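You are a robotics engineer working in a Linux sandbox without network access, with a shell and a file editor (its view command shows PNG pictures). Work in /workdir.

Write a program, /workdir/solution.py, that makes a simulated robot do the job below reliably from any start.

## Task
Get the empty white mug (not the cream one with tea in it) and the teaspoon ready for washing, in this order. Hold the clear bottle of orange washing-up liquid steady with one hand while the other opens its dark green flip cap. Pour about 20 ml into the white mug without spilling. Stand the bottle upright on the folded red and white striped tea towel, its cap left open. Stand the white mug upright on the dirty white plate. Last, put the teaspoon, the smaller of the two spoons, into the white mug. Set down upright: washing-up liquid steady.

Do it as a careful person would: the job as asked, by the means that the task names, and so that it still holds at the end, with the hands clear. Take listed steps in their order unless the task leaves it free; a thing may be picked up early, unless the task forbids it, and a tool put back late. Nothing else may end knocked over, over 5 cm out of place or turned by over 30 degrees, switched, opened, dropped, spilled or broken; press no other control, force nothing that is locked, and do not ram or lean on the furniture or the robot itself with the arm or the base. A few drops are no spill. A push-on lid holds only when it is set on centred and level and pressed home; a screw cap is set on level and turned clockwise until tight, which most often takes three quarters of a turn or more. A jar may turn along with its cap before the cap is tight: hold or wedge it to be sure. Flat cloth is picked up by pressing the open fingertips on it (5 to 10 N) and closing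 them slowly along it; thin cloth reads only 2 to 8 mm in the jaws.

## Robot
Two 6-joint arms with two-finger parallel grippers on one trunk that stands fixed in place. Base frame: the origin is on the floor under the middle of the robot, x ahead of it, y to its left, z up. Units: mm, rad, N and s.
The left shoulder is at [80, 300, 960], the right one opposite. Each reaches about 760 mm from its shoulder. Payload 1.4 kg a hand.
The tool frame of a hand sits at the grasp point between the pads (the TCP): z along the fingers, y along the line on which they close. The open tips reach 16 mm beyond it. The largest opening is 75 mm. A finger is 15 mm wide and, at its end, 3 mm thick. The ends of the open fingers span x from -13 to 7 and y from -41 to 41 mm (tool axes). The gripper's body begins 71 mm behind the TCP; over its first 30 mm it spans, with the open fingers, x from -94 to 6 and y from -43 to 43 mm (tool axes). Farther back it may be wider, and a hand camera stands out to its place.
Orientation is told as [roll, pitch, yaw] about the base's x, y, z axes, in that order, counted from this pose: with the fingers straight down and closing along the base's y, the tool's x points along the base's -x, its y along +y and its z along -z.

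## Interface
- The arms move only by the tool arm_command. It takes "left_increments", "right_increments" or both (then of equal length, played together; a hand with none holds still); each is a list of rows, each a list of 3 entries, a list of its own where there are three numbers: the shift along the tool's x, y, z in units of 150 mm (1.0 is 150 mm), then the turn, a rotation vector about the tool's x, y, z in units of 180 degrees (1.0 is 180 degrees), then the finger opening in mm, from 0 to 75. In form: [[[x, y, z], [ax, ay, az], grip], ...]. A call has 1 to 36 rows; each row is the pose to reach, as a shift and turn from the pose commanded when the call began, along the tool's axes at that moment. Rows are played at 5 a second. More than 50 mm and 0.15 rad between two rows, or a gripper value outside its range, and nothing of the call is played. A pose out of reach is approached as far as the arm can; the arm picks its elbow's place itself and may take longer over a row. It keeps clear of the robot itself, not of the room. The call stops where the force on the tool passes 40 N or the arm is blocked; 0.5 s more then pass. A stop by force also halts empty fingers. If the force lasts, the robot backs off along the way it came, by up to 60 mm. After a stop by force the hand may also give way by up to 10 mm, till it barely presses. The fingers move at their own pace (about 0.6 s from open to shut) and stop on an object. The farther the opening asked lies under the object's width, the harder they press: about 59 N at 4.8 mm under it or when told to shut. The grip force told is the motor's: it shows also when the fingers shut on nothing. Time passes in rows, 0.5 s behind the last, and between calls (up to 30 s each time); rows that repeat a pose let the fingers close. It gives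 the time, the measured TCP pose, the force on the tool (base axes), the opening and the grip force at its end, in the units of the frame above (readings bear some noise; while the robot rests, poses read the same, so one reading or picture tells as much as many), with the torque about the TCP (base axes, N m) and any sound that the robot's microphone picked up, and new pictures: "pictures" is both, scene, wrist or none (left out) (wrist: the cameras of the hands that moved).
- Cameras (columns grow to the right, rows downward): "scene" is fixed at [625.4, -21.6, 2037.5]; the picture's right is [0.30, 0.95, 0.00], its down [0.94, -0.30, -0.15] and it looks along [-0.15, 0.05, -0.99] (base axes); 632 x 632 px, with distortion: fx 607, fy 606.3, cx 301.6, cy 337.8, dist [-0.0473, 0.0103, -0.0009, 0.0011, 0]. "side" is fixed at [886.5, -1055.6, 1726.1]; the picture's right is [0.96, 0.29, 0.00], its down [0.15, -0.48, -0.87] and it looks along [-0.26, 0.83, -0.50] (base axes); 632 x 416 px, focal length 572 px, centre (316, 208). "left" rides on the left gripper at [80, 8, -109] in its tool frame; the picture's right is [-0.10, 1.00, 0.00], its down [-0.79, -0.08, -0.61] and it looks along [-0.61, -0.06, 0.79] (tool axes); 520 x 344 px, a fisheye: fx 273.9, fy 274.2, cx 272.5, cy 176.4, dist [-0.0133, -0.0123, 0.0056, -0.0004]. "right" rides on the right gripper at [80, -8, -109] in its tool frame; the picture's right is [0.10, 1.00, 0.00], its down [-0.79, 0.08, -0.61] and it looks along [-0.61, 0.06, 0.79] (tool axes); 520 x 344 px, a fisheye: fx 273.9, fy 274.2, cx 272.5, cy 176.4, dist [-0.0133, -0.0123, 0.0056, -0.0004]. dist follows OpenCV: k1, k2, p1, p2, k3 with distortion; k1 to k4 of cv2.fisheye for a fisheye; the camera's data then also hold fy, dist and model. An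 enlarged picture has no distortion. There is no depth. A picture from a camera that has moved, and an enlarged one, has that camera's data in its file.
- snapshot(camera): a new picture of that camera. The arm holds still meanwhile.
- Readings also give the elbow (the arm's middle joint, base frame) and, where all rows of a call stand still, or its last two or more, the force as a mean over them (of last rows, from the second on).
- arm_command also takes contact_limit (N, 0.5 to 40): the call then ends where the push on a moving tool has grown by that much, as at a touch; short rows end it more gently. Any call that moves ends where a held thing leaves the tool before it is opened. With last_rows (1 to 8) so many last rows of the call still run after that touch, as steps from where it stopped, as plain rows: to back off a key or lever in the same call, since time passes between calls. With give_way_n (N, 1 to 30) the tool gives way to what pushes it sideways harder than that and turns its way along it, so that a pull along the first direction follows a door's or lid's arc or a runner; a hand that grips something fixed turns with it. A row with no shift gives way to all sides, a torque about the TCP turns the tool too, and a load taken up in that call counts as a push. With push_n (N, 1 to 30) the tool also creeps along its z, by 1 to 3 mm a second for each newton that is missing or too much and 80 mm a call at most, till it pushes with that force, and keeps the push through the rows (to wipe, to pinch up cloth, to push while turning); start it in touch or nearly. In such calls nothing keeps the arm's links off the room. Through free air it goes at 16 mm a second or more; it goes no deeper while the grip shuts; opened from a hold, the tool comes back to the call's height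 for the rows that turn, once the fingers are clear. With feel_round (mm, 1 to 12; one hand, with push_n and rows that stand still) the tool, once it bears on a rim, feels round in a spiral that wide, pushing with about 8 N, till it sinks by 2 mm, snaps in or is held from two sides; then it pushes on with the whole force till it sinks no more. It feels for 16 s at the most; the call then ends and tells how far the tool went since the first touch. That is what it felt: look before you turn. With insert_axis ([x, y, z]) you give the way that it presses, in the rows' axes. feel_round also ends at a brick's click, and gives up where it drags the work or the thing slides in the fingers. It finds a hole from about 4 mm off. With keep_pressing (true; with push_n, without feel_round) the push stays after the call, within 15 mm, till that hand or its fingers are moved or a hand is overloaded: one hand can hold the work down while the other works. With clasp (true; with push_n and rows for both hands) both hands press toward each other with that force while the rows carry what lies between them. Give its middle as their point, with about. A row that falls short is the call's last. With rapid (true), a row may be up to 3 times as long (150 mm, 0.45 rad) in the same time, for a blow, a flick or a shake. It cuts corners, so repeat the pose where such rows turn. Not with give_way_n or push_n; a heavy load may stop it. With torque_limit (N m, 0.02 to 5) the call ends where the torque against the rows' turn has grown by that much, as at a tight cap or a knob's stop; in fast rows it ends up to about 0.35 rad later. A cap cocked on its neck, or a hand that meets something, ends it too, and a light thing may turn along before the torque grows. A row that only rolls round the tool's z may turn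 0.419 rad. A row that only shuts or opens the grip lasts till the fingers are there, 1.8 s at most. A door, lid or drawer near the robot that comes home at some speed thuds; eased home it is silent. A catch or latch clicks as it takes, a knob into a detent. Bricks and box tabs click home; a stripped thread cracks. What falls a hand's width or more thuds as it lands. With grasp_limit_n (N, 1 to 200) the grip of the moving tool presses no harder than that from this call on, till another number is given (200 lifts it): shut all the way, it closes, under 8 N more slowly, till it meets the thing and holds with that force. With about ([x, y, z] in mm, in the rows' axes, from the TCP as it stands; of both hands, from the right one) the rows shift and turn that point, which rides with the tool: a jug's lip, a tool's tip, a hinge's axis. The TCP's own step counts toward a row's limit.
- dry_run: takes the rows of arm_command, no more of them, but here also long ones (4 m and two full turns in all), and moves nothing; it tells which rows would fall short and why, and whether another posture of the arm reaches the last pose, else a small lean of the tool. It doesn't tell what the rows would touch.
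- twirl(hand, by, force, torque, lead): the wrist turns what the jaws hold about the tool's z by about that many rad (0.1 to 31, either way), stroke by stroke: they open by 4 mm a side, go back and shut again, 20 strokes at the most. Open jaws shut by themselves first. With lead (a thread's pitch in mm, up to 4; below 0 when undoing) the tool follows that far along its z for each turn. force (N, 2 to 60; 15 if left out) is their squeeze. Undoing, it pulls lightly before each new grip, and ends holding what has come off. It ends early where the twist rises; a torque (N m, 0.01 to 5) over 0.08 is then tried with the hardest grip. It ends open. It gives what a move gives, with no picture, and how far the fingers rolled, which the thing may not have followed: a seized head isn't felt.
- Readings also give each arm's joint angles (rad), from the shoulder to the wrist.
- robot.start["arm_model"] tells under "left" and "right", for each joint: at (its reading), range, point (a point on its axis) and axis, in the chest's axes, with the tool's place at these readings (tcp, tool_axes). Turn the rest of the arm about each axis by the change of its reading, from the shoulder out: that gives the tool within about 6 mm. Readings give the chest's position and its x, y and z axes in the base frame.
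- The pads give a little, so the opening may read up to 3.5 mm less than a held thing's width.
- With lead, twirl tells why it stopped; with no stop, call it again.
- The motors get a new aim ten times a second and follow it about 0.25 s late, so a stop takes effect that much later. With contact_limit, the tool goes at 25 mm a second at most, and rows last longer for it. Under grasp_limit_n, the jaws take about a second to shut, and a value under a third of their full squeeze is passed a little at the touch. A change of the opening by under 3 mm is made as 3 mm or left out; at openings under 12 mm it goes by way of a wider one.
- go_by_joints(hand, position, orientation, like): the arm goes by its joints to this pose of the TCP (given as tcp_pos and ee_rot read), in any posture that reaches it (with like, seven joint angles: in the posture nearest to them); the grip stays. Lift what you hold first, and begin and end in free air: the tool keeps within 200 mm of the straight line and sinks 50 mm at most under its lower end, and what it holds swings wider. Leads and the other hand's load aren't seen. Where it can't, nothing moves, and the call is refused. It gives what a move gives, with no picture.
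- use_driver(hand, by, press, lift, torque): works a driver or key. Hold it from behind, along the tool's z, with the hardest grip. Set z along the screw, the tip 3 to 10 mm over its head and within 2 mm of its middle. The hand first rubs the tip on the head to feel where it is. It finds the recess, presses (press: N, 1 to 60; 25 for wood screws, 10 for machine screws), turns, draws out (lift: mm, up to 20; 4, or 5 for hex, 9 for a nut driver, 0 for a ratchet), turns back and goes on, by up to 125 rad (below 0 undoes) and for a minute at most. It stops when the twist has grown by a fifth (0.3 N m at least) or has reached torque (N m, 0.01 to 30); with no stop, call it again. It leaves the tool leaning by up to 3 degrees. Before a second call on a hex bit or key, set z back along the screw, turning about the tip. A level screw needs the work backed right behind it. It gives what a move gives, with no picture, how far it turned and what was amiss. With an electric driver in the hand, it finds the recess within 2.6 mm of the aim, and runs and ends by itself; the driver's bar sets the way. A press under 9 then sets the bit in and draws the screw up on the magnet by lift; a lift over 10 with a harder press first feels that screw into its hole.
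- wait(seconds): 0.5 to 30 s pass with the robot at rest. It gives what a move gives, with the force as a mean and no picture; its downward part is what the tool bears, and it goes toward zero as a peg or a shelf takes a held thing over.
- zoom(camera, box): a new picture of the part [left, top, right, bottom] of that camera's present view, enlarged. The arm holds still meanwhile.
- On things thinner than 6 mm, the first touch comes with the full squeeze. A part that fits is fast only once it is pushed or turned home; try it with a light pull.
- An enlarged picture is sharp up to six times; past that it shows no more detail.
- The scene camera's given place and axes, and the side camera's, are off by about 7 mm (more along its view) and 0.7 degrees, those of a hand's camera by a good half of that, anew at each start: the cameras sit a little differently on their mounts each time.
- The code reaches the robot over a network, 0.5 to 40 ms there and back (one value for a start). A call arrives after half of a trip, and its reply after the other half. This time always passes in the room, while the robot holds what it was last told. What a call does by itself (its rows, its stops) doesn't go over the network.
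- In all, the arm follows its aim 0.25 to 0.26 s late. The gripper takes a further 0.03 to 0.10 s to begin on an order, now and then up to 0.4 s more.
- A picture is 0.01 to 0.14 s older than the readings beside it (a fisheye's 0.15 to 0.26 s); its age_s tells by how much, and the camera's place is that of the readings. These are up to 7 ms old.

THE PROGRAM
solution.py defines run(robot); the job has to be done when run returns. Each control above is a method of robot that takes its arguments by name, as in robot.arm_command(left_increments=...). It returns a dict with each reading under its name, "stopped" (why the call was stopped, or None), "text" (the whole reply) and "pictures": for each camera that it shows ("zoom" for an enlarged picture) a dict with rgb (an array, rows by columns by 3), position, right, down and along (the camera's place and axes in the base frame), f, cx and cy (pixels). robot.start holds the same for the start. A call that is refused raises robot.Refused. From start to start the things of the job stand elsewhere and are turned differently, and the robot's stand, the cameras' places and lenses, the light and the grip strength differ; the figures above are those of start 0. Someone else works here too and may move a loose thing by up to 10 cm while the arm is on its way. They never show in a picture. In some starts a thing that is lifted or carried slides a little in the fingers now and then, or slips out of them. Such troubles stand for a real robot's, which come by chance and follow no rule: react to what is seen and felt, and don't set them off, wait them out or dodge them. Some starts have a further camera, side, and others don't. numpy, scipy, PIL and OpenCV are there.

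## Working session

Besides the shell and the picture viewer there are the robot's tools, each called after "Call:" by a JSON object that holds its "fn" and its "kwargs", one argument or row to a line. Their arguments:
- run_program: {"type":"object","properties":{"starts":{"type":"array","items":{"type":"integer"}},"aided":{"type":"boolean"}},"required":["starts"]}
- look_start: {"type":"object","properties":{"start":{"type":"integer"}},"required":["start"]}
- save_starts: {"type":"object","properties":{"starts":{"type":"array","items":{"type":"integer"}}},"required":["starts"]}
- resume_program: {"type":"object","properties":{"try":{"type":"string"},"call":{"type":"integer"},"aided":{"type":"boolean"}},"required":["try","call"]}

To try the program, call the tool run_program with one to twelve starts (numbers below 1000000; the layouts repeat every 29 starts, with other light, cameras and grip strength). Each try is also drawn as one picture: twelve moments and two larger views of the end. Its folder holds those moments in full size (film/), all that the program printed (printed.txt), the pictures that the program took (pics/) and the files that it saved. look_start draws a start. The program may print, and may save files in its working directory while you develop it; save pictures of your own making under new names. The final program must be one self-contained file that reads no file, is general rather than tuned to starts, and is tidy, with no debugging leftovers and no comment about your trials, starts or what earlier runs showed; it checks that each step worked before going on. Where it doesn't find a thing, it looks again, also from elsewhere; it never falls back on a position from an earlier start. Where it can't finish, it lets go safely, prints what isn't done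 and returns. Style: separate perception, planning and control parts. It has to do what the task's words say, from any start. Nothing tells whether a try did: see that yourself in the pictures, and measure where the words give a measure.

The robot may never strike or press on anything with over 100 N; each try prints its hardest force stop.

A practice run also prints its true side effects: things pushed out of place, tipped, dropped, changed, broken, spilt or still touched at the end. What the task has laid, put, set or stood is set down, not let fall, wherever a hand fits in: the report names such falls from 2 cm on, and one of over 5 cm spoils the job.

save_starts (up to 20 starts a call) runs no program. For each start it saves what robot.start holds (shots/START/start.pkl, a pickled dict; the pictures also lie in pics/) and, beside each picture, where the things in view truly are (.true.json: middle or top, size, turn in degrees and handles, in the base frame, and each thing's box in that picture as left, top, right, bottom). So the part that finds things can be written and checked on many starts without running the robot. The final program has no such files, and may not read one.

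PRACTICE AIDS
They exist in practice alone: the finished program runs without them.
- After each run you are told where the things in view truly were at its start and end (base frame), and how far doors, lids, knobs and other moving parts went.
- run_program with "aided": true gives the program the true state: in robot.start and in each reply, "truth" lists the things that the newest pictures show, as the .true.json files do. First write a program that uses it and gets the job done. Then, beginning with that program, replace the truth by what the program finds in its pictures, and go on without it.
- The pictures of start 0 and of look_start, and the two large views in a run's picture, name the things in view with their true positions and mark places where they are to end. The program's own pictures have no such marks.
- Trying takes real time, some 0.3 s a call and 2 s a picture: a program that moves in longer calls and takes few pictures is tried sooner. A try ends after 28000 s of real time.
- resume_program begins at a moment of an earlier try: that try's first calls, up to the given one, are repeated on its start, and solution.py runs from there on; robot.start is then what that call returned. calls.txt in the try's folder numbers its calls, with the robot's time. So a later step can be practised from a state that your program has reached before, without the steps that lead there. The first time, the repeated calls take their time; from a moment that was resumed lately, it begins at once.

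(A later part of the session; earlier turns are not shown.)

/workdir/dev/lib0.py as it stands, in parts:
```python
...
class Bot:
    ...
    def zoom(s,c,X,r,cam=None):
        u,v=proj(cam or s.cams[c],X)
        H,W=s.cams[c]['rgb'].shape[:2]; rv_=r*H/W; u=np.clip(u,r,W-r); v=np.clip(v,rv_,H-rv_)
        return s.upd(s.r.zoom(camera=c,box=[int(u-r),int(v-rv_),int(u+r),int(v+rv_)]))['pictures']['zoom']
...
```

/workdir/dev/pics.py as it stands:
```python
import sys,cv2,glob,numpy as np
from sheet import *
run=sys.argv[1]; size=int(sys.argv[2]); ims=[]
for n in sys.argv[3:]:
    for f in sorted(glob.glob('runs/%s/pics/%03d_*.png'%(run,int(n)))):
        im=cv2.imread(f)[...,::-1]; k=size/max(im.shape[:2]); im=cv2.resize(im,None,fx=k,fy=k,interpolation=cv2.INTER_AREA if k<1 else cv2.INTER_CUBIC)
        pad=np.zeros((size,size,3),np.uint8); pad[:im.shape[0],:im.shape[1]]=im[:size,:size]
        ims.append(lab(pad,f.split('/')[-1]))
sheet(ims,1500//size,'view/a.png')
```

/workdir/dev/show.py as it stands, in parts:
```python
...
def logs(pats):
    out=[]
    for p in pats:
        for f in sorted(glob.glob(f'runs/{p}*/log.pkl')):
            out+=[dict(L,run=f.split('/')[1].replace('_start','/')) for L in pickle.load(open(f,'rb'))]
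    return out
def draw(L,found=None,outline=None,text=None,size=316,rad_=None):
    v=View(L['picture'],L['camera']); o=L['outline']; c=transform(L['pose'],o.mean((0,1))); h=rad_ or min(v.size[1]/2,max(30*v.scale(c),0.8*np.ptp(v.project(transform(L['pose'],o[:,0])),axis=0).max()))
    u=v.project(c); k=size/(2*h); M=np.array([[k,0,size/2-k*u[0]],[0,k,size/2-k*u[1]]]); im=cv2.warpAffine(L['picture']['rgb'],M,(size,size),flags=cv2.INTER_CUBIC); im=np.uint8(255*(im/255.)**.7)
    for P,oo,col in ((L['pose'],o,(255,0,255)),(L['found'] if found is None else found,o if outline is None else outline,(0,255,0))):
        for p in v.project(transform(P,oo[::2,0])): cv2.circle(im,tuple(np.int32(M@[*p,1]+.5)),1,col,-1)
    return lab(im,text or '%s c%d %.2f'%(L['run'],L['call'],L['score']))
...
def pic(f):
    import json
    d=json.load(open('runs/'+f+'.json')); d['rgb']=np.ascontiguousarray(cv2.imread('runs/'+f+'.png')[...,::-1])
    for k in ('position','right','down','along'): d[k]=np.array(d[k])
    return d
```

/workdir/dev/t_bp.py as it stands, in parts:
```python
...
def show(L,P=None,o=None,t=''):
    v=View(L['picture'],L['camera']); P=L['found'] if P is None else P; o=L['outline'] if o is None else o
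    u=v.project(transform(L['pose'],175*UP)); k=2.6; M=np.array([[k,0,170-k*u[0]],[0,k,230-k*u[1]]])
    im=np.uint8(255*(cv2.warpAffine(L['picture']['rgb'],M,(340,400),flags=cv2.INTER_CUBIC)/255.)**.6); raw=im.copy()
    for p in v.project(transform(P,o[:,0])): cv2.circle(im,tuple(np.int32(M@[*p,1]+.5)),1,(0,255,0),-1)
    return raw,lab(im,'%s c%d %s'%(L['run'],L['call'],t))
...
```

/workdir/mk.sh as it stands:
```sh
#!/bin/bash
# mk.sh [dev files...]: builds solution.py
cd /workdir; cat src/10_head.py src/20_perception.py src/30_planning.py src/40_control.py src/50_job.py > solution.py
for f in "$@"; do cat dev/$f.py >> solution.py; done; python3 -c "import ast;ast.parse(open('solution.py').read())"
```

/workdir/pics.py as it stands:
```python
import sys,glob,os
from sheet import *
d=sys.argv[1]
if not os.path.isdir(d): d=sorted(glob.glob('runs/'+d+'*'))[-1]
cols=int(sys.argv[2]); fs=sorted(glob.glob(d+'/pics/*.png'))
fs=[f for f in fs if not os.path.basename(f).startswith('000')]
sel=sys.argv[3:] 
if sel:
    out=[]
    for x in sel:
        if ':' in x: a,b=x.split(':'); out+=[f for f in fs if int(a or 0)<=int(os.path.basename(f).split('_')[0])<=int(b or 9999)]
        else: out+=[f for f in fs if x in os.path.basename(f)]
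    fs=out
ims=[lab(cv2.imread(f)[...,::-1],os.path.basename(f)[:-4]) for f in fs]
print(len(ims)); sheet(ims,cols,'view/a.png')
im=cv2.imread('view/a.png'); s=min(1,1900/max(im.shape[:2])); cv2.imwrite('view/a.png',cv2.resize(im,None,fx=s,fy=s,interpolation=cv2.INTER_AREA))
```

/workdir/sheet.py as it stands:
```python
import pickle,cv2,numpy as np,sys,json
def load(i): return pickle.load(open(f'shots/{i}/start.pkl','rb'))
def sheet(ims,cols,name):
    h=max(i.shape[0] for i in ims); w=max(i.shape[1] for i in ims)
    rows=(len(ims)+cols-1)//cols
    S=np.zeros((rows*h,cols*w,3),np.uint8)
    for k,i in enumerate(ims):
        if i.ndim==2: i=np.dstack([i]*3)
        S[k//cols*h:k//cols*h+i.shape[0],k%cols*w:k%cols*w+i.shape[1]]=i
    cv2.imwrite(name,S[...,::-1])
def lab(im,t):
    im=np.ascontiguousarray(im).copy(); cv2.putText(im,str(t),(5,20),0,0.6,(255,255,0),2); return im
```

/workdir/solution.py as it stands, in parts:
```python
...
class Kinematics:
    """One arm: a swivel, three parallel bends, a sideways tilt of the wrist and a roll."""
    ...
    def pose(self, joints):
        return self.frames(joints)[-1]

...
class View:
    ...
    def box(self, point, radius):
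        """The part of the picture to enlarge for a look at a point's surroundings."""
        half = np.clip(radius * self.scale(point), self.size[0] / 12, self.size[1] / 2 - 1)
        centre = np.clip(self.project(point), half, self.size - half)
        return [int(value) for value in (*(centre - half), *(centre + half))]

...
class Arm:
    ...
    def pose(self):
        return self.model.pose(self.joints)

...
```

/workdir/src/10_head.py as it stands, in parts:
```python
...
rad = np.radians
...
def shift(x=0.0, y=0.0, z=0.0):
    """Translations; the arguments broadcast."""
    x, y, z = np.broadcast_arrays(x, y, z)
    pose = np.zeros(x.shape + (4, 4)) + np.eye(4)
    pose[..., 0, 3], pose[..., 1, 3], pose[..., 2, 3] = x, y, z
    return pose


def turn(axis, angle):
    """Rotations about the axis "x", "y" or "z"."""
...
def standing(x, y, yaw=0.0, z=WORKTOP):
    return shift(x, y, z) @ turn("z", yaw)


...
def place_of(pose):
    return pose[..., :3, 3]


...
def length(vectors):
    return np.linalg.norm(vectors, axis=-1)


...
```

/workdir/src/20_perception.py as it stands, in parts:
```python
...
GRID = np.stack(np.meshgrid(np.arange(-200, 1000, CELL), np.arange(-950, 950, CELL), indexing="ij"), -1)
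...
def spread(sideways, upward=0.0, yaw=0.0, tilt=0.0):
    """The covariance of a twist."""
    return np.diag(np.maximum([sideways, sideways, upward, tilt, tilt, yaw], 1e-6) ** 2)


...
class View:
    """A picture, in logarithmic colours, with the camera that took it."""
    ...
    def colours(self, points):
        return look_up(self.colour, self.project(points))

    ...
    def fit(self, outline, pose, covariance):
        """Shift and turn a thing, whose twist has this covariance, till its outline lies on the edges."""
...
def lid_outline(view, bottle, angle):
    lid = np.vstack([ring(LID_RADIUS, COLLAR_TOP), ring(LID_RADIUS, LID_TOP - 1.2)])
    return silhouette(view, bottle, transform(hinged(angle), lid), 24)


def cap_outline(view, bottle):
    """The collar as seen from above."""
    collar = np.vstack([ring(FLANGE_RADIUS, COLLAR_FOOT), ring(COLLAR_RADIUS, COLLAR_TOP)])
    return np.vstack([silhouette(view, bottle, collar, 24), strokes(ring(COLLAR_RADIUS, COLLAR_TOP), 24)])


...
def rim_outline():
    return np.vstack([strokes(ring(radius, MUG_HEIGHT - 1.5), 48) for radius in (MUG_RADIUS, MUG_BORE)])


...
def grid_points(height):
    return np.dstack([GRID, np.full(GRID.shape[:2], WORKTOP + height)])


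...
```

View /workdir/view/a.png

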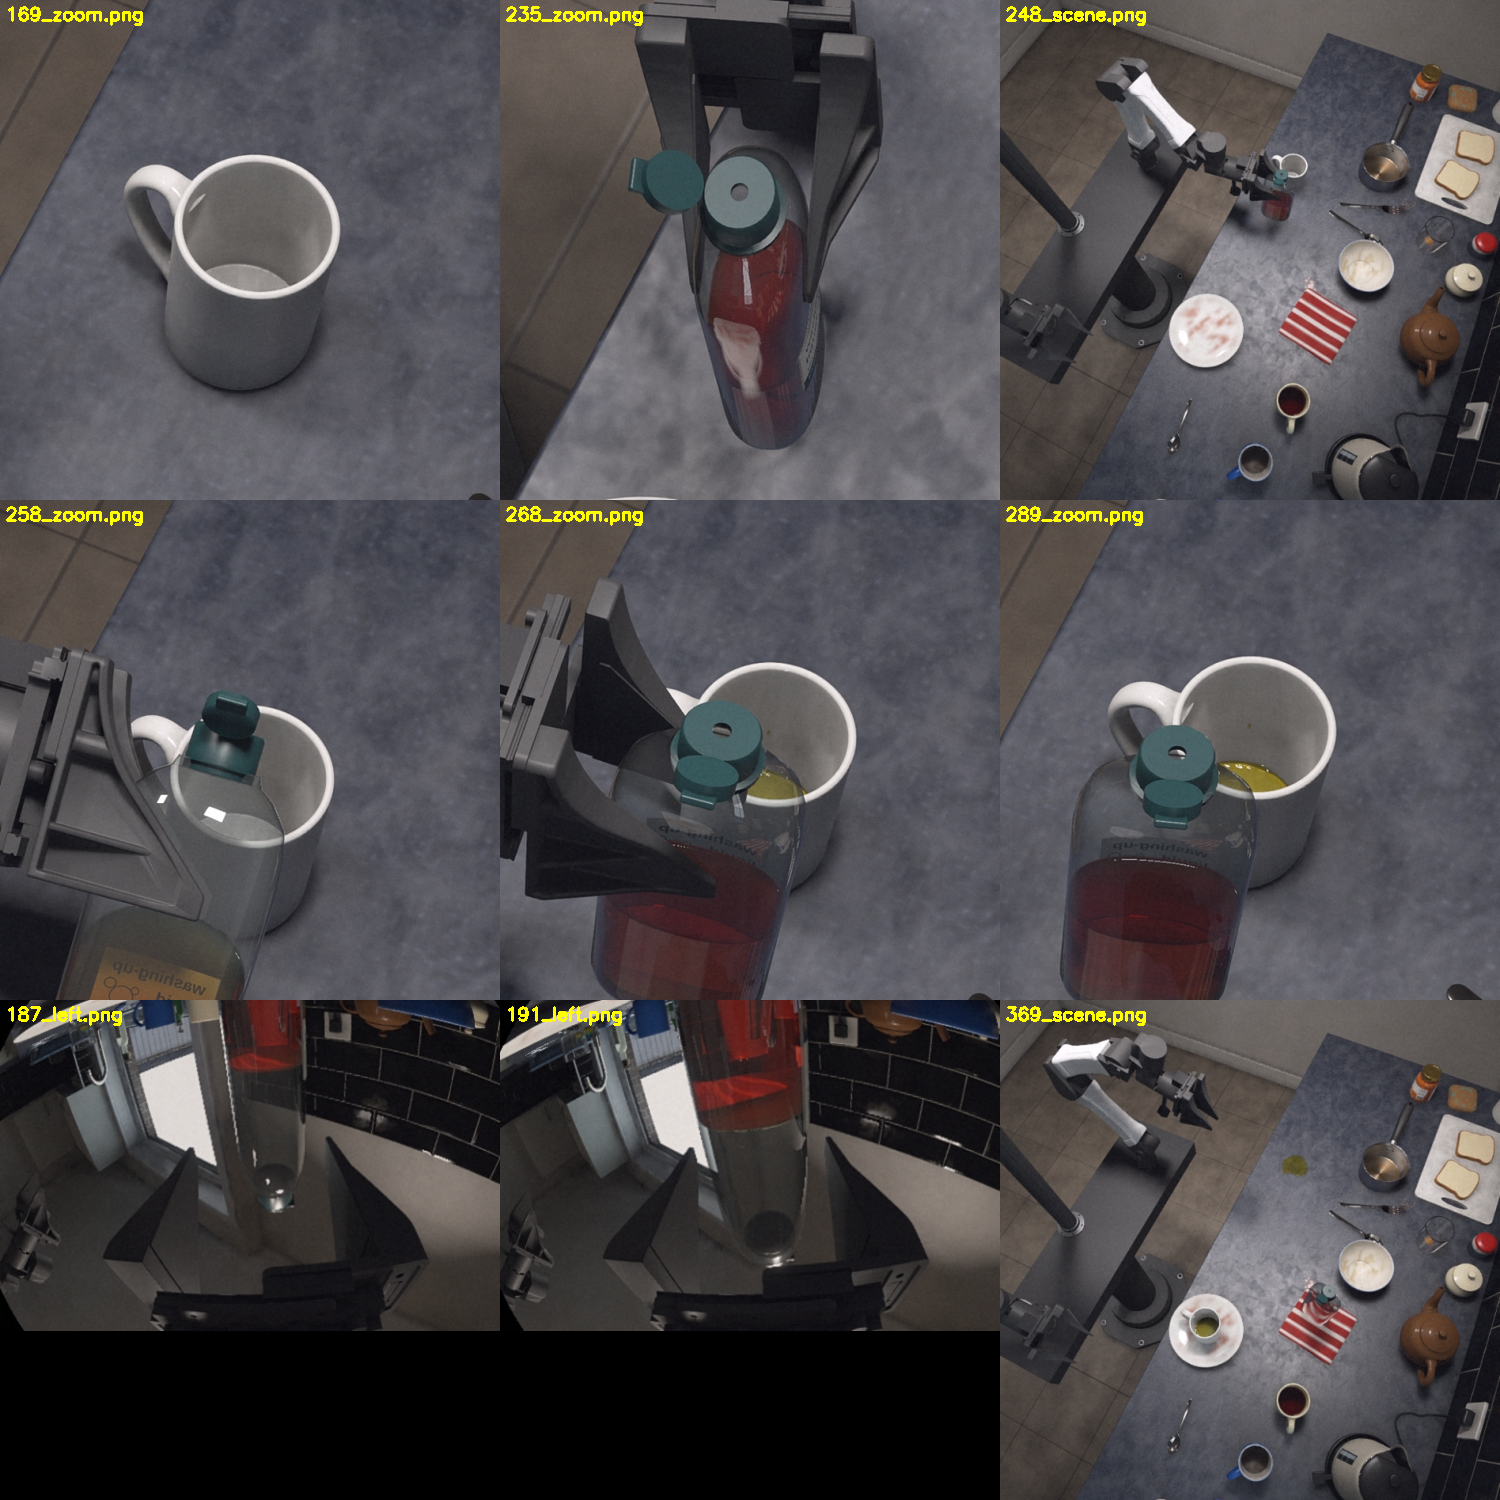

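```bash
cd /workdir && export PYTHONPATH=$PYTHONPATH:.:dev && ls runs/056_start106 runs/056_start106/film; cat runs/056_start106/printed.txt; ls dev | tr '\n' ' '; cat > dev/t_pud.py <<'E'
exec(open('dev/show.py').read().split("if __name__")[0]); exec(open('dev/show.py').read().split("'view/a.png')")[1])
np.set_printoptions(precision=1,suppress=True,linewidth=200)
v=View(pic('056_start106/pics/369_scene'))
y=v.colours(grid_points(0)); t=(y[...,1]-y[...,2]); m=(t>.3)&(np.hypot(GRID[...,0]-520,GRID[...,1]-420)<120)
print('puddle',GRID[m].mean(0),GRID[m].min(0),GRID[m].max(0))
for n in ('169','258','268','289','333','334'):
    z=View(pic('056_start106/pics/%s_zoom'%n)); s=z.fit(rim_outline(),standing(515,405),spread(8)); print(n,place_of(s.pose),s.score)
print(place_of(v.camera))
E
python dev/t_pud.py
```

```text
runs/056_start106:
calls.txt
film
film.png
pics
printed.txt
solution.py

runs/056_start106/film:
00_0s.png
01_33s.png
02_68s.png
03_94s.png
04_129s.png
05_185s.png
06_239s.png
07_327s.png
08_399s.png
09_446s.png
10_501s.png
11_534s.png
Looking again, as the bottle has been taken too often.
b1.py b2.py c1.py c2.py e1.py e2.py e3.py e4.py e5.py e6.py e7.py e8.py f1.py handview.py harness.py l6_0.pkl l6_1.pkl layouts.py lib0.py lidset.pkl looks.py p1.py pics.py pt.sh s1.py s2.py show.py t_bp.py t_bv.py t_bw.py t_bx.py t_by.py t_bz.py t_chi.py t_cl.py t_gap.py t_geo.py t_l5.py t_l6.py t_l7.py t_l8.py t_l9.py t_lid.py t_lid2.py t_lid3.py t_lid4.py t_liq.py t_map.py t_mouth.py t_mug.py t_plan.py t_q.py t_q2.py t_scene.py t_set.py t_sp.py t_sp2.py t_sp3.py t_sp4.py t_sp5.py tr.sh unused.py z1.py puddle [518.5 475.8] [482. 438.] [558. 512.]
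169 [529.9 412.5 900. ] 0.8993623575283424
258 [529.7 412.7 900. ] 0.6755422182231995
268 [538.3 412.  900. ] 0.6640193818941453
289 [538.3 411.9 900. ] 0.7066311715427612
333 [538.3 412.1 900. ] 0.9134795302539641
334 [515. 405. 900.] 0.0
[ 685.8 -262.4 2023.1]
```

```bash
cd /workdir && cp solution.py /tmp/solution_056.py && cat > dev/peek.py <<'E'

def run(robot):
    np.set_printoptions(precision=1,suppress=True,linewidth=200)
    R=dict(robot.start); R.update(robot.wait(seconds=0.5))
    for side in ('left','right'):
        k=Kinematics(side,R['chest position']); q=np.delete(np.array(R[side+'_joint angles']),2); p=k.pose(q)
        print(side,'q',q.round(4).tolist(),'tcp',place_of(p),'axes',p[:3,:3].T.round(2).tolist(),'gap',R[side+'_opening'],'F',R[side+'_force'])
    for cam in ('scene','side'):
        try: r=robot.snapshot(camera=cam)
        except Exception as e: print(e); continue
        for t in r['truth']:
            if cam=='scene' and t['name'] in ('washing-up liquid bottle','flip lid','mug','teaspoon'): print({k:v for k,v in t.items() if k not in('box',)})
        v=View(r['pictures'][cam]); 
        c=[t['centre'] for t in r['truth'] if t['name']==PEEK]
        if c: robot.zoom(camera=cam,box=v.box(np.array(c[0]),170))
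PEEK='washing-up liquid bottle'
E
./mk.sh peek
```

```text
(no output)
```

Call:
{"fn": "resume_program", "kwargs": {
  "try": "056_start106",
  "call": 225,
  "aided": true
}}

```text
start 106: the program ran to its end; ended at 301 s after 5 calls; force stops 0; side effects: washing up liquid tipped; washing up liquid is still touched; picture: runs/057_start106/film.png
truly, at the start (base frame, mm): washing-up liquid bottle middle [560.0, 196.0, 1007.0], turned 38.0 degrees; flip lid middle [561.0, 195.0, 1118.0], turned to -0.0 degrees (shut 0.0, open 150.0); mug middle [503.0, 405.0, 947.0], turned 166.0 degrees; folded tea towel middle [764.0, 24.0, 908.0], turned -99.0 degrees; side plate middle [497.0, -120.0, 910.0], turned -119.0 degrees; teaspoon middle [549.0, -367.0, 907.0], turned -84.0 degrees; cutlery drawer middle [609.0, 150.0, 754.0], slid to 0.0 (shut 0.0, open 400.0); tumbler middle [600.0, -570.0, 946.0], turned -90.0 degrees; food cupboard door middle [424.0, -351.0, 503.0], turned to 0.0 degrees (shut 0.0, open 100.0); utensil drawer middle [608.0, 150.0, 600.0], slid to 0.0 (shut 0.0, open 400.0); mug middle [740.0, -370.0, 947.0], turned -125.0 degrees
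truly, at the end (base frame, mm): washing-up liquid bottle middle [523.0, 282.0, 1012.0], turned -173.0 degrees; flip lid middle [514.0, 362.0, 1094.0], turned to 149.3 degrees (shut 0.0, open 150.0); mug middle [503.0, 405.0, 947.0], turned 166.0 degrees; folded tea towel middle [764.0, 24.0, 908.0], turned -99.0 degrees; side plate middle [497.0, -120.0, 910.0], turned -119.0 degrees; teaspoon middle [549.0, -367.0, 907.0], turned -84.0 degrees; spoon middle [755.0, 335.0, 909.0], turned -16.0 degrees; cereal bowl middle [815.0, 215.0, 934.0], turned -90.0 degrees; cutlery drawer middle [609.0, 150.0, 754.0], slid to 0.0 (shut 0.0, open 400.0); fork middle [775.0, 425.0, 911.0], turned 18.0 degrees; milk pan middle [760.0, 620.0, 949.0], turned 90.0 degrees
truly, parts that move: flip lid turns from 0 (shut) to 150 (open) degrees: -0 at the start, -0 to 149.3 on the way, 149.3 at the end; cutlery drawer slides from 0 (shut) to 400 (open) mm: 0 at the start, 0 to 0 on the way, 0 at the end; food cupboard door turns from 0 (shut) to 100 (open) degrees: 0 at the start, 0 to 0 on the way, 0 at the end; utensil drawer slides from 0 (shut) to 400 (open) mm: 0 at the start, 0 to 0 on the way, 0 at the end
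left q [-0.075, 0.126, 2.468, -0.976, 1.616, 1.009] tcp [ 533.5  305.9 1009.3] axes [[0.08, -0.84, -0.53], [-0.1, 0.53, -0.84], [0.99, 0.12, -0.05]] gap 45.5 F [-0.1, 0.1, 0.2]
right q [-0.002, -0.709, 1.908, 0.744, 1.573, 0.007] tcp [ 322.7 -300.7 1177.1] axes [[-0.36, 0.01, -0.93], [0.01, 1.0, 0.01], [0.93, -0.0, -0.36]] gap 59.9 F [0.5, 0.1, 1.6]
{'name': 'washing-up liquid bottle', 'centre': [523.0, 282.0, 1012.0], 'size': [82.0, 46.0, 214.0], 'yaw': -173.0, 'tilt': 58, 'foot_top_z': [937.0, 1088.0]}
{'name': 'flip lid', 'centre': [514.0, 362.0, 1094.0], 'handles': [[515.0, 359.0, 1108.0]], 'moves': 'turns', 'axis': [0.99, 0.12, 0.0], 'pivot': [514.0, 366.0, 1080.0], 'now': 149.3, 'shut_open': [0.0, 150.0]}
{'name': 'mug', 'centre': [503.0, 405.0, 947.0], 'size': [116.0, 78.0, 95.0], 'yaw': 166.0, 'tilt': 0, 'foot_top_z': [900.0, 995.0], 'handles': [[451.0, 418.0, 955.0]]}
{'name': 'teaspoon', 'centre': [549.0, -367.0, 907.0], 'size': [140.0, 29.0, 14.0], 'yaw': -84.0, 'tilt': 0, 'foot_top_z': [900.0, 914.0], 'handles': [[547.0, -348.0, 907.0]]}
```

Call:
{"fn": "resume_program", "kwargs": {
  "try": "056_start106",
  "call": 232,
  "aided": true
}}

```text
start 106: the program ran to its end; ended at 305 s after 5 calls; force stops 0; side effects: washing up liquid tipped; washing up liquid is still touched; mug white is still touched; picture: runs/058_start106/film.png
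truly, at the start (base frame, mm): washing-up liquid bottle middle [560.0, 196.0, 1007.0], turned 38.0 degrees; flip lid middle [561.0, 195.0, 1118.0], turned to -0.0 degrees (shut 0.0, open 150.0); mug middle [503.0, 405.0, 947.0], turned 166.0 degrees; folded tea towel middle [764.0, 24.0, 908.0], turned -99.0 degrees; side plate middle [497.0, -120.0, 910.0], turned -119.0 degrees; teaspoon middle [549.0, -367.0, 907.0], turned -84.0 degrees; cutlery drawer middle [609.0, 150.0, 754.0], slid to 0.0 (shut 0.0, open 400.0); tumbler middle [600.0, -570.0, 946.0], turned -90.0 degrees; food cupboard door middle [424.0, -351.0, 503.0], turned to 0.0 degrees (shut 0.0, open 100.0); utensil drawer middle [608.0, 150.0, 600.0], slid to 0.0 (shut 0.0, open 400.0); mug middle [740.0, -370.0, 947.0], turned -125.0 degrees
truly, at the end (base frame, mm): washing-up liquid bottle middle [531.0, 299.0, 1000.0], turned -174.0 degrees; flip lid middle [520.0, 397.0, 1060.0], turned to 149.3 degrees (shut 0.0, open 150.0); mug middle [503.0, 405.0, 948.0], turned 168.0 degrees; folded tea towel middle [764.0, 24.0, 908.0], turned -99.0 degrees; side plate middle [497.0, -120.0, 910.0], turned -119.0 degrees; teaspoon middle [549.0, -367.0, 907.0], turned -84.0 degrees; spoon middle [755.0, 335.0, 909.0], turned -16.0 degrees; fork middle [775.0, 425.0, 911.0], turned 18.0 degrees; cereal bowl middle [815.0, 215.0, 934.0], turned -90.0 degrees; milk pan middle [760.0, 620.0, 949.0], turned 90.0 degrees; used juice glass middle [960.0, 390.0, 946.0], turned -90.0 degrees
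truly, parts that move: flip lid turns from 0 (shut) to 150 (open) degrees: -0 at the start, -0 to 149.3 on the way, 149.3 at the end; cutlery drawer slides from 0 (shut) to 400 (open) mm: 0 at the start, 0 to 0 on the way, 0 at the end; food cupboard door turns from 0 (shut) to 100 (open) degrees: 0 at the start, 0 to 0 on the way, 0 at the end; utensil drawer slides from 0 (shut) to 400 (open) mm: 0 at the start, 0 to 0 on the way, 0 at the end
left q [-0.157, 0.264, 2.468, -1.121, 1.527, 1.255] tcp [541.  326.5 990.8] axes [[0.1, -0.95, -0.31], [-0.07, 0.3, -0.95], [0.99, 0.11, -0.04]] gap 45.5 F [-3.5, -2.2, -1.3]
right q [-0.002, -0.709, 1.908, 0.744, 1.573, 0.007] tcp [ 322.7 -300.7 1177.1] axes [[-0.36, 0.01, -0.93], [0.01, 1.0, 0.01], [0.93, -0.0, -0.36]] gap 59.9 F [0.0, 0.7, 0.3]
{'name': 'washing-up liquid bottle', 'centre': [531.0, 299.0, 1000.0], 'size': [82.0, 46.0, 214.0], 'yaw': -174.0, 'tilt': 73, 'foot_top_z': [945.0, 1054.0]}
{'name': 'flip lid', 'centre': [520.0, 397.0, 1060.0], 'handles': [[520.0, 398.0, 1074.0]], 'moves': 'turns', 'axis': [0.99, 0.11, 0.0], 'pivot': [520.0, 397.0, 1045.0], 'now': 149.3, 'shut_open': [0.0, 150.0]}
{'name': 'mug', 'centre': [503.0, 405.0, 948.0], 'size': [116.0, 78.0, 95.0], 'yaw': 168.0, 'tilt': 0, 'foot_top_z': [900.0, 995.0], 'handles': [[451.0, 417.0, 955.0]]}
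{'name': 'teaspoon', 'centre': [549.0, -367.0, 907.0], 'size': [140.0, 29.0, 14.0], 'yaw': -84.0, 'tilt': 0, 'foot_top_z': [900.0, 914.0], 'handles': [[547.0, -348.0, 907.0]]}
```

```bash
cd /workdir && export PYTHONPATH=$PYTHONPATH:.:dev && cat > dev/t_wp.py <<'E'
exec(open('dev/show.py').read().split("if __name__")[0]); exec(open('dev/show.py').read().split("'view/a.png')")[1])
np.set_printoptions(precision=1,suppress=True,linewidth=200)
def extra():
    p=pic('056_start106/pics/258_zoom'); R=turn('z',rad(-173))@turn('x',rad(58))
    pose=shift(523+14,282+10,1012)@R@shift(z=-107)
    v=View(p); o=np.vstack([cap_outline(v,pose),lid_outline(v,pose,rad(143))])
    return dict(picture=p,camera=v.camera,pose=pose,outline=o,run='056/106',call=226,args=(spread(7,5,.04,.04),))
if __name__=='__main__':
    L=extra(); v=View(L['picture']); ims=[]
    for d in ((0,0,0),(-3,-3,0),(3,-4,2),(0,-6,-3),(-5,-5,3)):
      for lid in (143,):
        pose=shift(*d)@L['pose']; o=np.vstack([cap_outline(v,pose),lid_outline(v,pose,rad(lid))]); s=v.fit(o,pose,L['args'][0]); print(d,s.twist[:3],np.degrees(s.twist[3:]),s.score)
        ims.append(draw(dict(L,pose=pose,outline=o,found=s.pose,score=s.score),rad_=130,size=300))
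    Ls=[L for L in logs(['04[6-9]','05[015]']) if L['name']=='pour']
    print(len(Ls),np.percentile([length(L['twist'][:2]) for L in Ls],[50,90,97,100]),np.percentile([L['score'] for L in Ls],[0,5,50]))
    Ls.sort(key=lambda L:-length(L['twist'][:2]))
    ims+=[draw(L,rad_=130,size=300,text='%s %.2f %d'%(L['run'],L['score'],length(L['twist'][:2]))) for L in Ls[:15]]
    sheet(ims,5,'view/a.png')
E
python dev/t_wp.py
```

```text
(0, 0, 0) [ -1.5 -20.3  -8.6] [1.2 0.1 1. ] 0.48108901728349984
(-3, -3, 0) [  2.1 -19.2  -5.8] [ 1.7 -0.6 -0.1] 0.4868009979813945
(3, -4, 2) [ -3.6 -18.9  -6.6] [ 1.7 -0.8  0. ] 0.48368953715109064
(0, -6, -3) [ -2.2 -11.5  -9.7] [ 0.9 -0.9 -0.3] 0.4678310554333419
(-5, -5, 3) [  4.5 -18.8  -6.3] [ 1.9 -0.5 -0.2] 0.4875279259450085
47 [ 4.  10.  12.8 29. ] [0.2 0.4 0.5]
```

View /workdir/view/a.png

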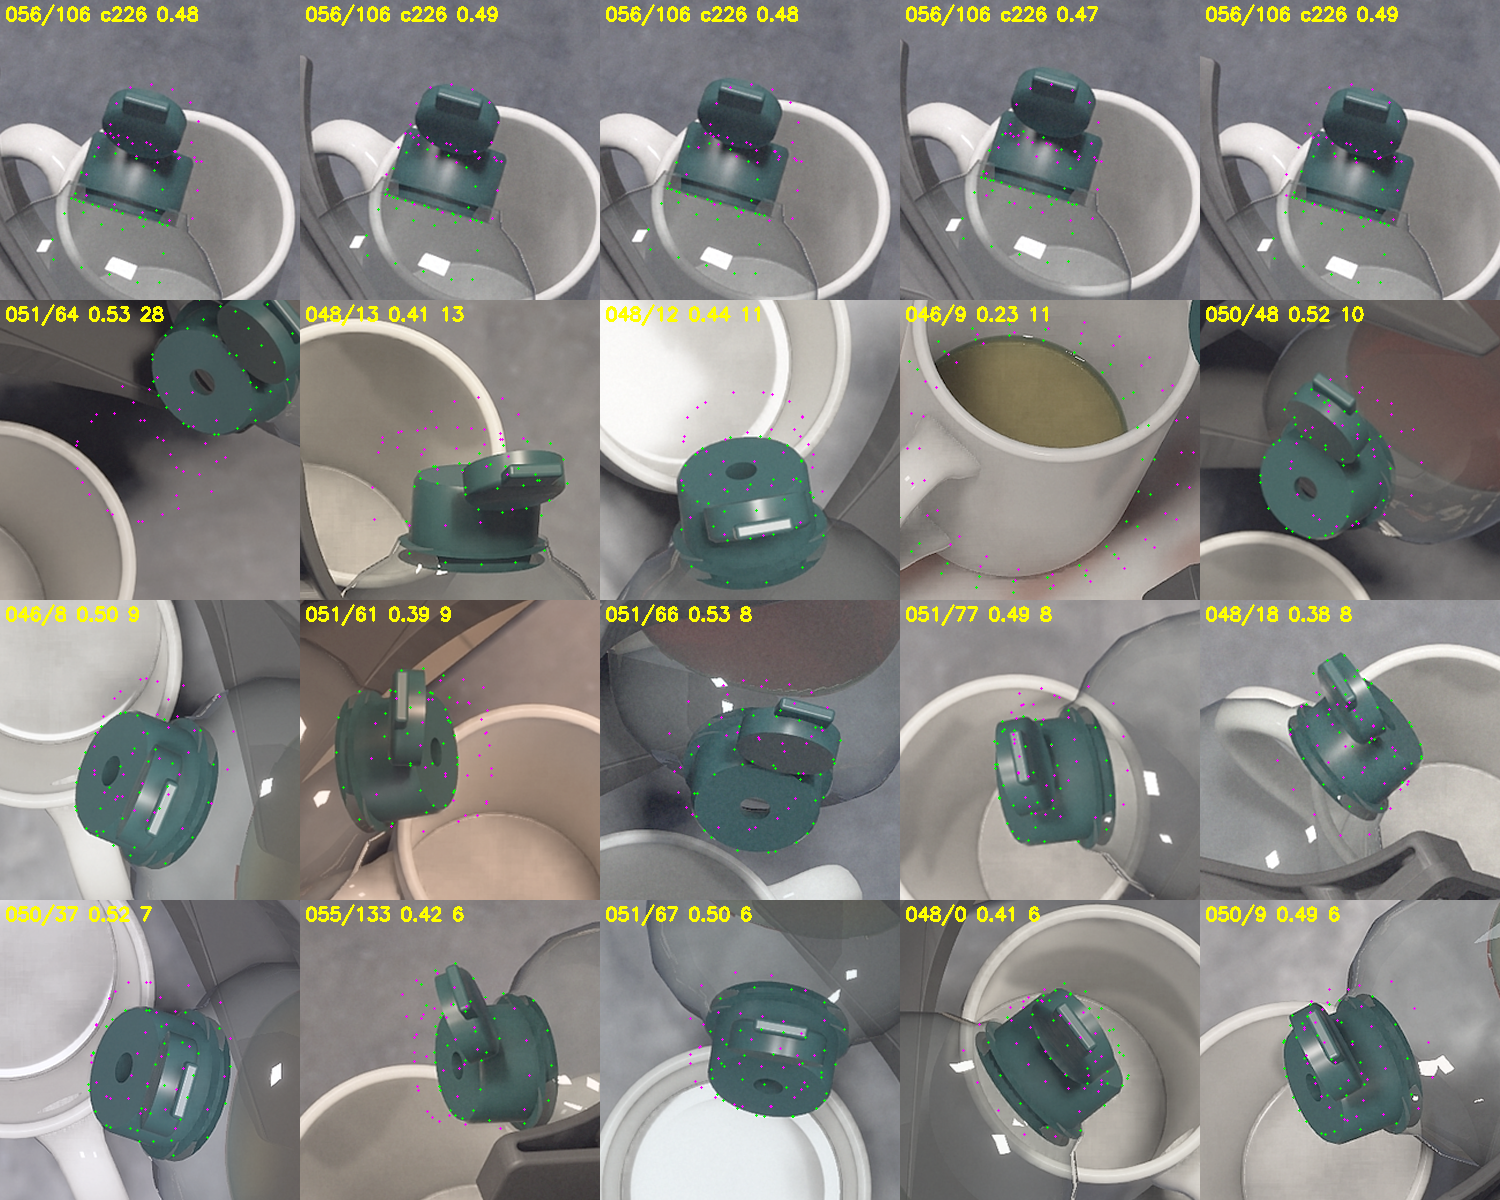

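```bash
cd /workdir && export PYTHONPATH=$PYTHONPATH:.:dev && ls runs/056_start26/pics | grep png | awk -F_ '$1>200' | tr '\n' ' ' | sed 's/.png//g' | cut -c1-2500; echo; ls runs/056_start28/pics | grep png | awk -F_ '$1>200' | tr '\n' ' ' | sed 's/.png//g'
```

```text
214_scene 226_scene 227_zoom 228_zoom 229_zoom 230_zoom 235_right 239_right 245_scene 246_zoom 247_zoom 248_zoom 249_zoom 252_left 257_right 259_zoom 263_right 267_right 285_scene 286_zoom 287_zoom 288_zoom 289_zoom 290_zoom 291_zoom 292_zoom 293_zoom 294_zoom 297_left 302_right 304_zoom 308_right 311_right 327_scene 328_zoom 329_zoom 330_zoom 331_zoom 332_zoom 333_zoom 334_zoom 335_zoom 336_zoom 339_left 341_zoom 343_zoom 345_zoom 348_zoom 350_zoom 352_zoom 356_left 358_zoom 360_zoom 362_zoom 364_zoom 366_zoom 368_zoom 371_zoom 372_zoom 373_zoom 374_zoom 375_zoom 376_zoom 377_zoom 381_left 385_right 387_zoom 388_scene 389_zoom 390_zoom 391_zoom 392_zoom 393_zoom 394_zoom 395_zoom 396_zoom 397_zoom 400_left 402_zoom 404_zoom 406_zoom 408_zoom 411_zoom 413_zoom 417_left 419_zoom 421_zoom 422_zoom 423_zoom 424_zoom 425_zoom 426_zoom 427_zoom 432_left 436_right 438_zoom 439_scene 440_zoom 441_zoom 442_zoom 443_zoom 444_zoom 445_zoom 446_zoom 447_zoom 448_zoom 451_left 453_zoom 455_zoom 457_zoom 459_zoom 461_zoom 463_zoom 468_left 470_zoom 472_zoom 474_zoom 476_zoom 478_zoom 480_zoom 484_right 486_zoom 488_zoom 490_zoom 493_zoom 495_zoom 497_zoom 498_zoom 499_zoom 500_zoom 501_zoom 502_zoom 503_zoom 507_left 511_right 513_zoom 514_scene 515_zoom 516_zoom 517_zoom 518_zoom 519_zoom 520_zoom 521_zoom 522_zoom 523_zoom 527_left 529_zoom 531_zoom 533_zoom 535_zoom 537_zoom 539_zoom 544_left 546_zoom 548_zoom 550_zoom 552_zoom 554_zoom 556_zoom 560_right 562_zoom 564_zoom 565_zoom 566_zoom 567_zoom 568_zoom 569_zoom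 570_zoom 574_left 578_right 580_zoom 581_scene 582_zoom 583_zoom 584_zoom 585_zoom 586_zoom 587_zoom 588_zoom 589_zoom 590_zoom 593_left 595_zoom 597_zoom 599_zoom 601_zoom 603_zoom 605_zoom 609_left 611_zoom 614_zoom 616_zoom 618_zoom 620_zoom 622_zoom 627_right 629_zoom 631_zoom 632_zoom 633_zoom 634_zoom 635_zoom 636_zoom 637_zoom 640_left 645_right 647_zoom 648_scene 649_zoom 650_zoom 651_zoom 652_zoom 653_zoom 654_zoom 655_zoom 656_zoom 657_zoom 660_left 662_zoom 664_zoom 666_zoom 668_zoom 670_zoom 672_zoom 676_left 678_zoom 680_zoom 682_zoom 684_zoom 687_zoom 689_zoom 691_zoom 692_zoom 693_zoom 694_zoom 695_zoom 696_zoom 697_zoom 700_left 704_right 706_zoom 707_scene 708_zoom 709_zoom 710_zoom 711_zoom 712_zoom 713_zoom 714_zoom 715_zoom 716_zoom 719_left 721_zoom 723_zoom 725_zoom 727_zoom 729_zoom 731_zoom 735_left 737_zoom 739_zoom 741_zoom 743_zoom 745_zoom 747_zoom 751_zoom 752_zoom 753_zoom 754_zoom 755_zoom 756_zoom 757_zoom 760_left 764_ri

207_scene 218_scene 219_zoom 220_zoom 221_zoom 222_zoom 226_right 230_right 248_scene 249_zoom 250_zoom 251_zoom 252_zoom 253_zoom 254_zoom 255_zoom 256_zoom 257_zoom 261_left 265_right 267_zoom 271_right 275_right 295_scene 296_zoom 297_zoom 298_zoom 299_zoom 300_zoom 301_zoom 302_zoom 303_zoom 304_zoom 307_left 309_zoom 312_zoom 314_zoom 316_zoom 318_zoom 320_zoom 321_zoom 322_zoom 323_zoom 324_zoom 325_zoom 326_zoom 327_scene 328_zoom 329_zoom 330_zoom 331_zoom 332_zoom 333_zoom 334_zoom 335_zoom 336_zoom 339_left 341_zoom 343_zoom 346_zoom 347_zoom 348_zoom 349_zoom 350_zoom 351_zoom 352_zoom 355_left 359_right 361_zoom 366_right 370_right 383_scene 388_scene 389_zoom 390_zoom 391_zoom 
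```

View /workdir/runs/056_start26/film.png

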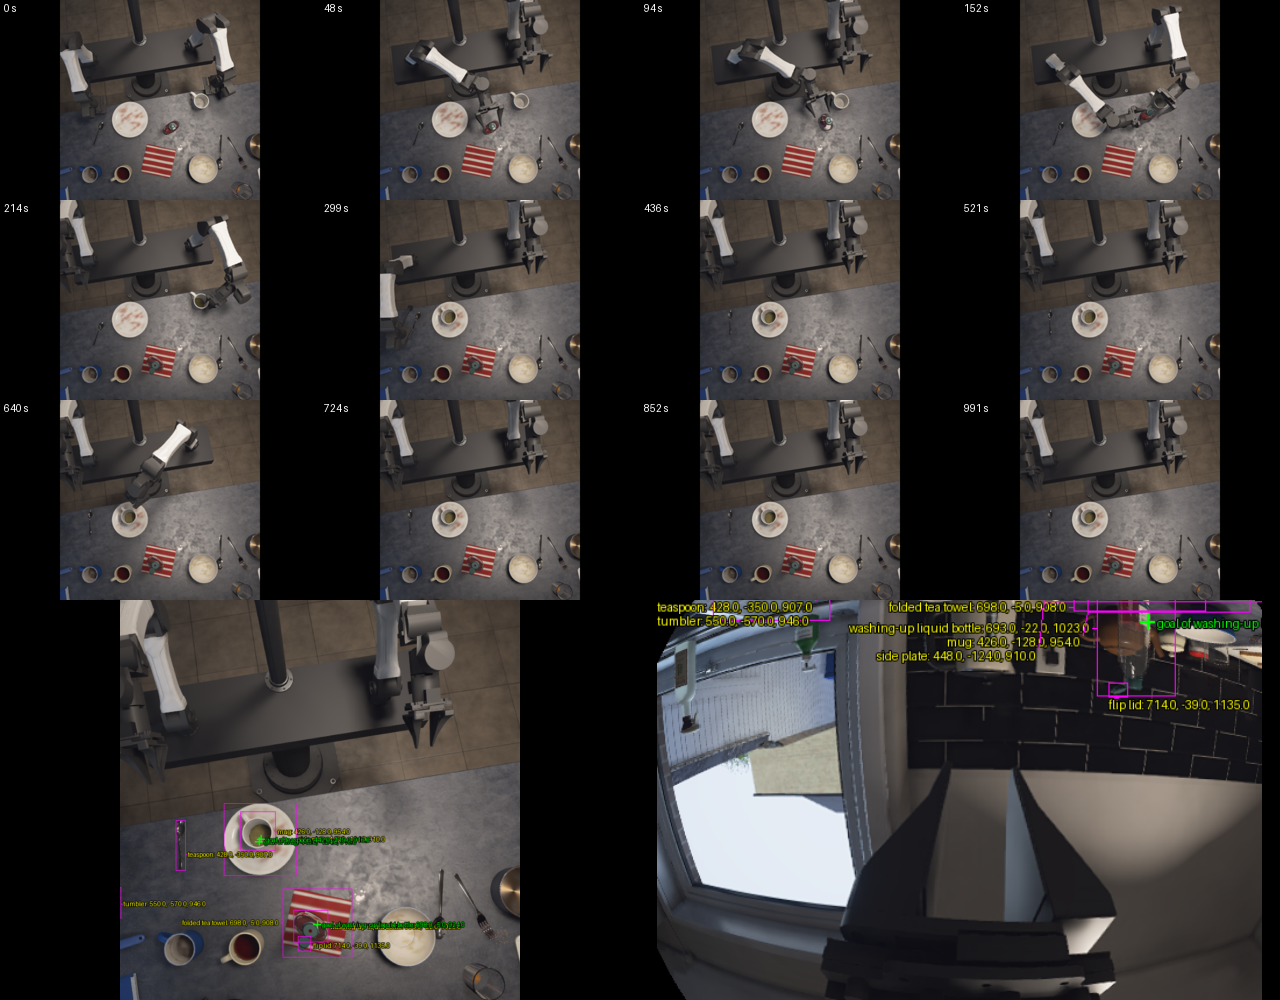

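```bash
cd /workdir && export PYTHONPATH=$PYTHONPATH:.:dev && python dev/pics.py 056_start26 300 311 327 330 331 332 333 334 335 336 339 341 343 345 356 358 360 371 372 373 374 && cp view/a.png view/b.png && python dev/pics.py 056_start28 300 275 295 298 299 300 301 302 303 304 307 309 312 321 322 323
```

```text
(no output)
```

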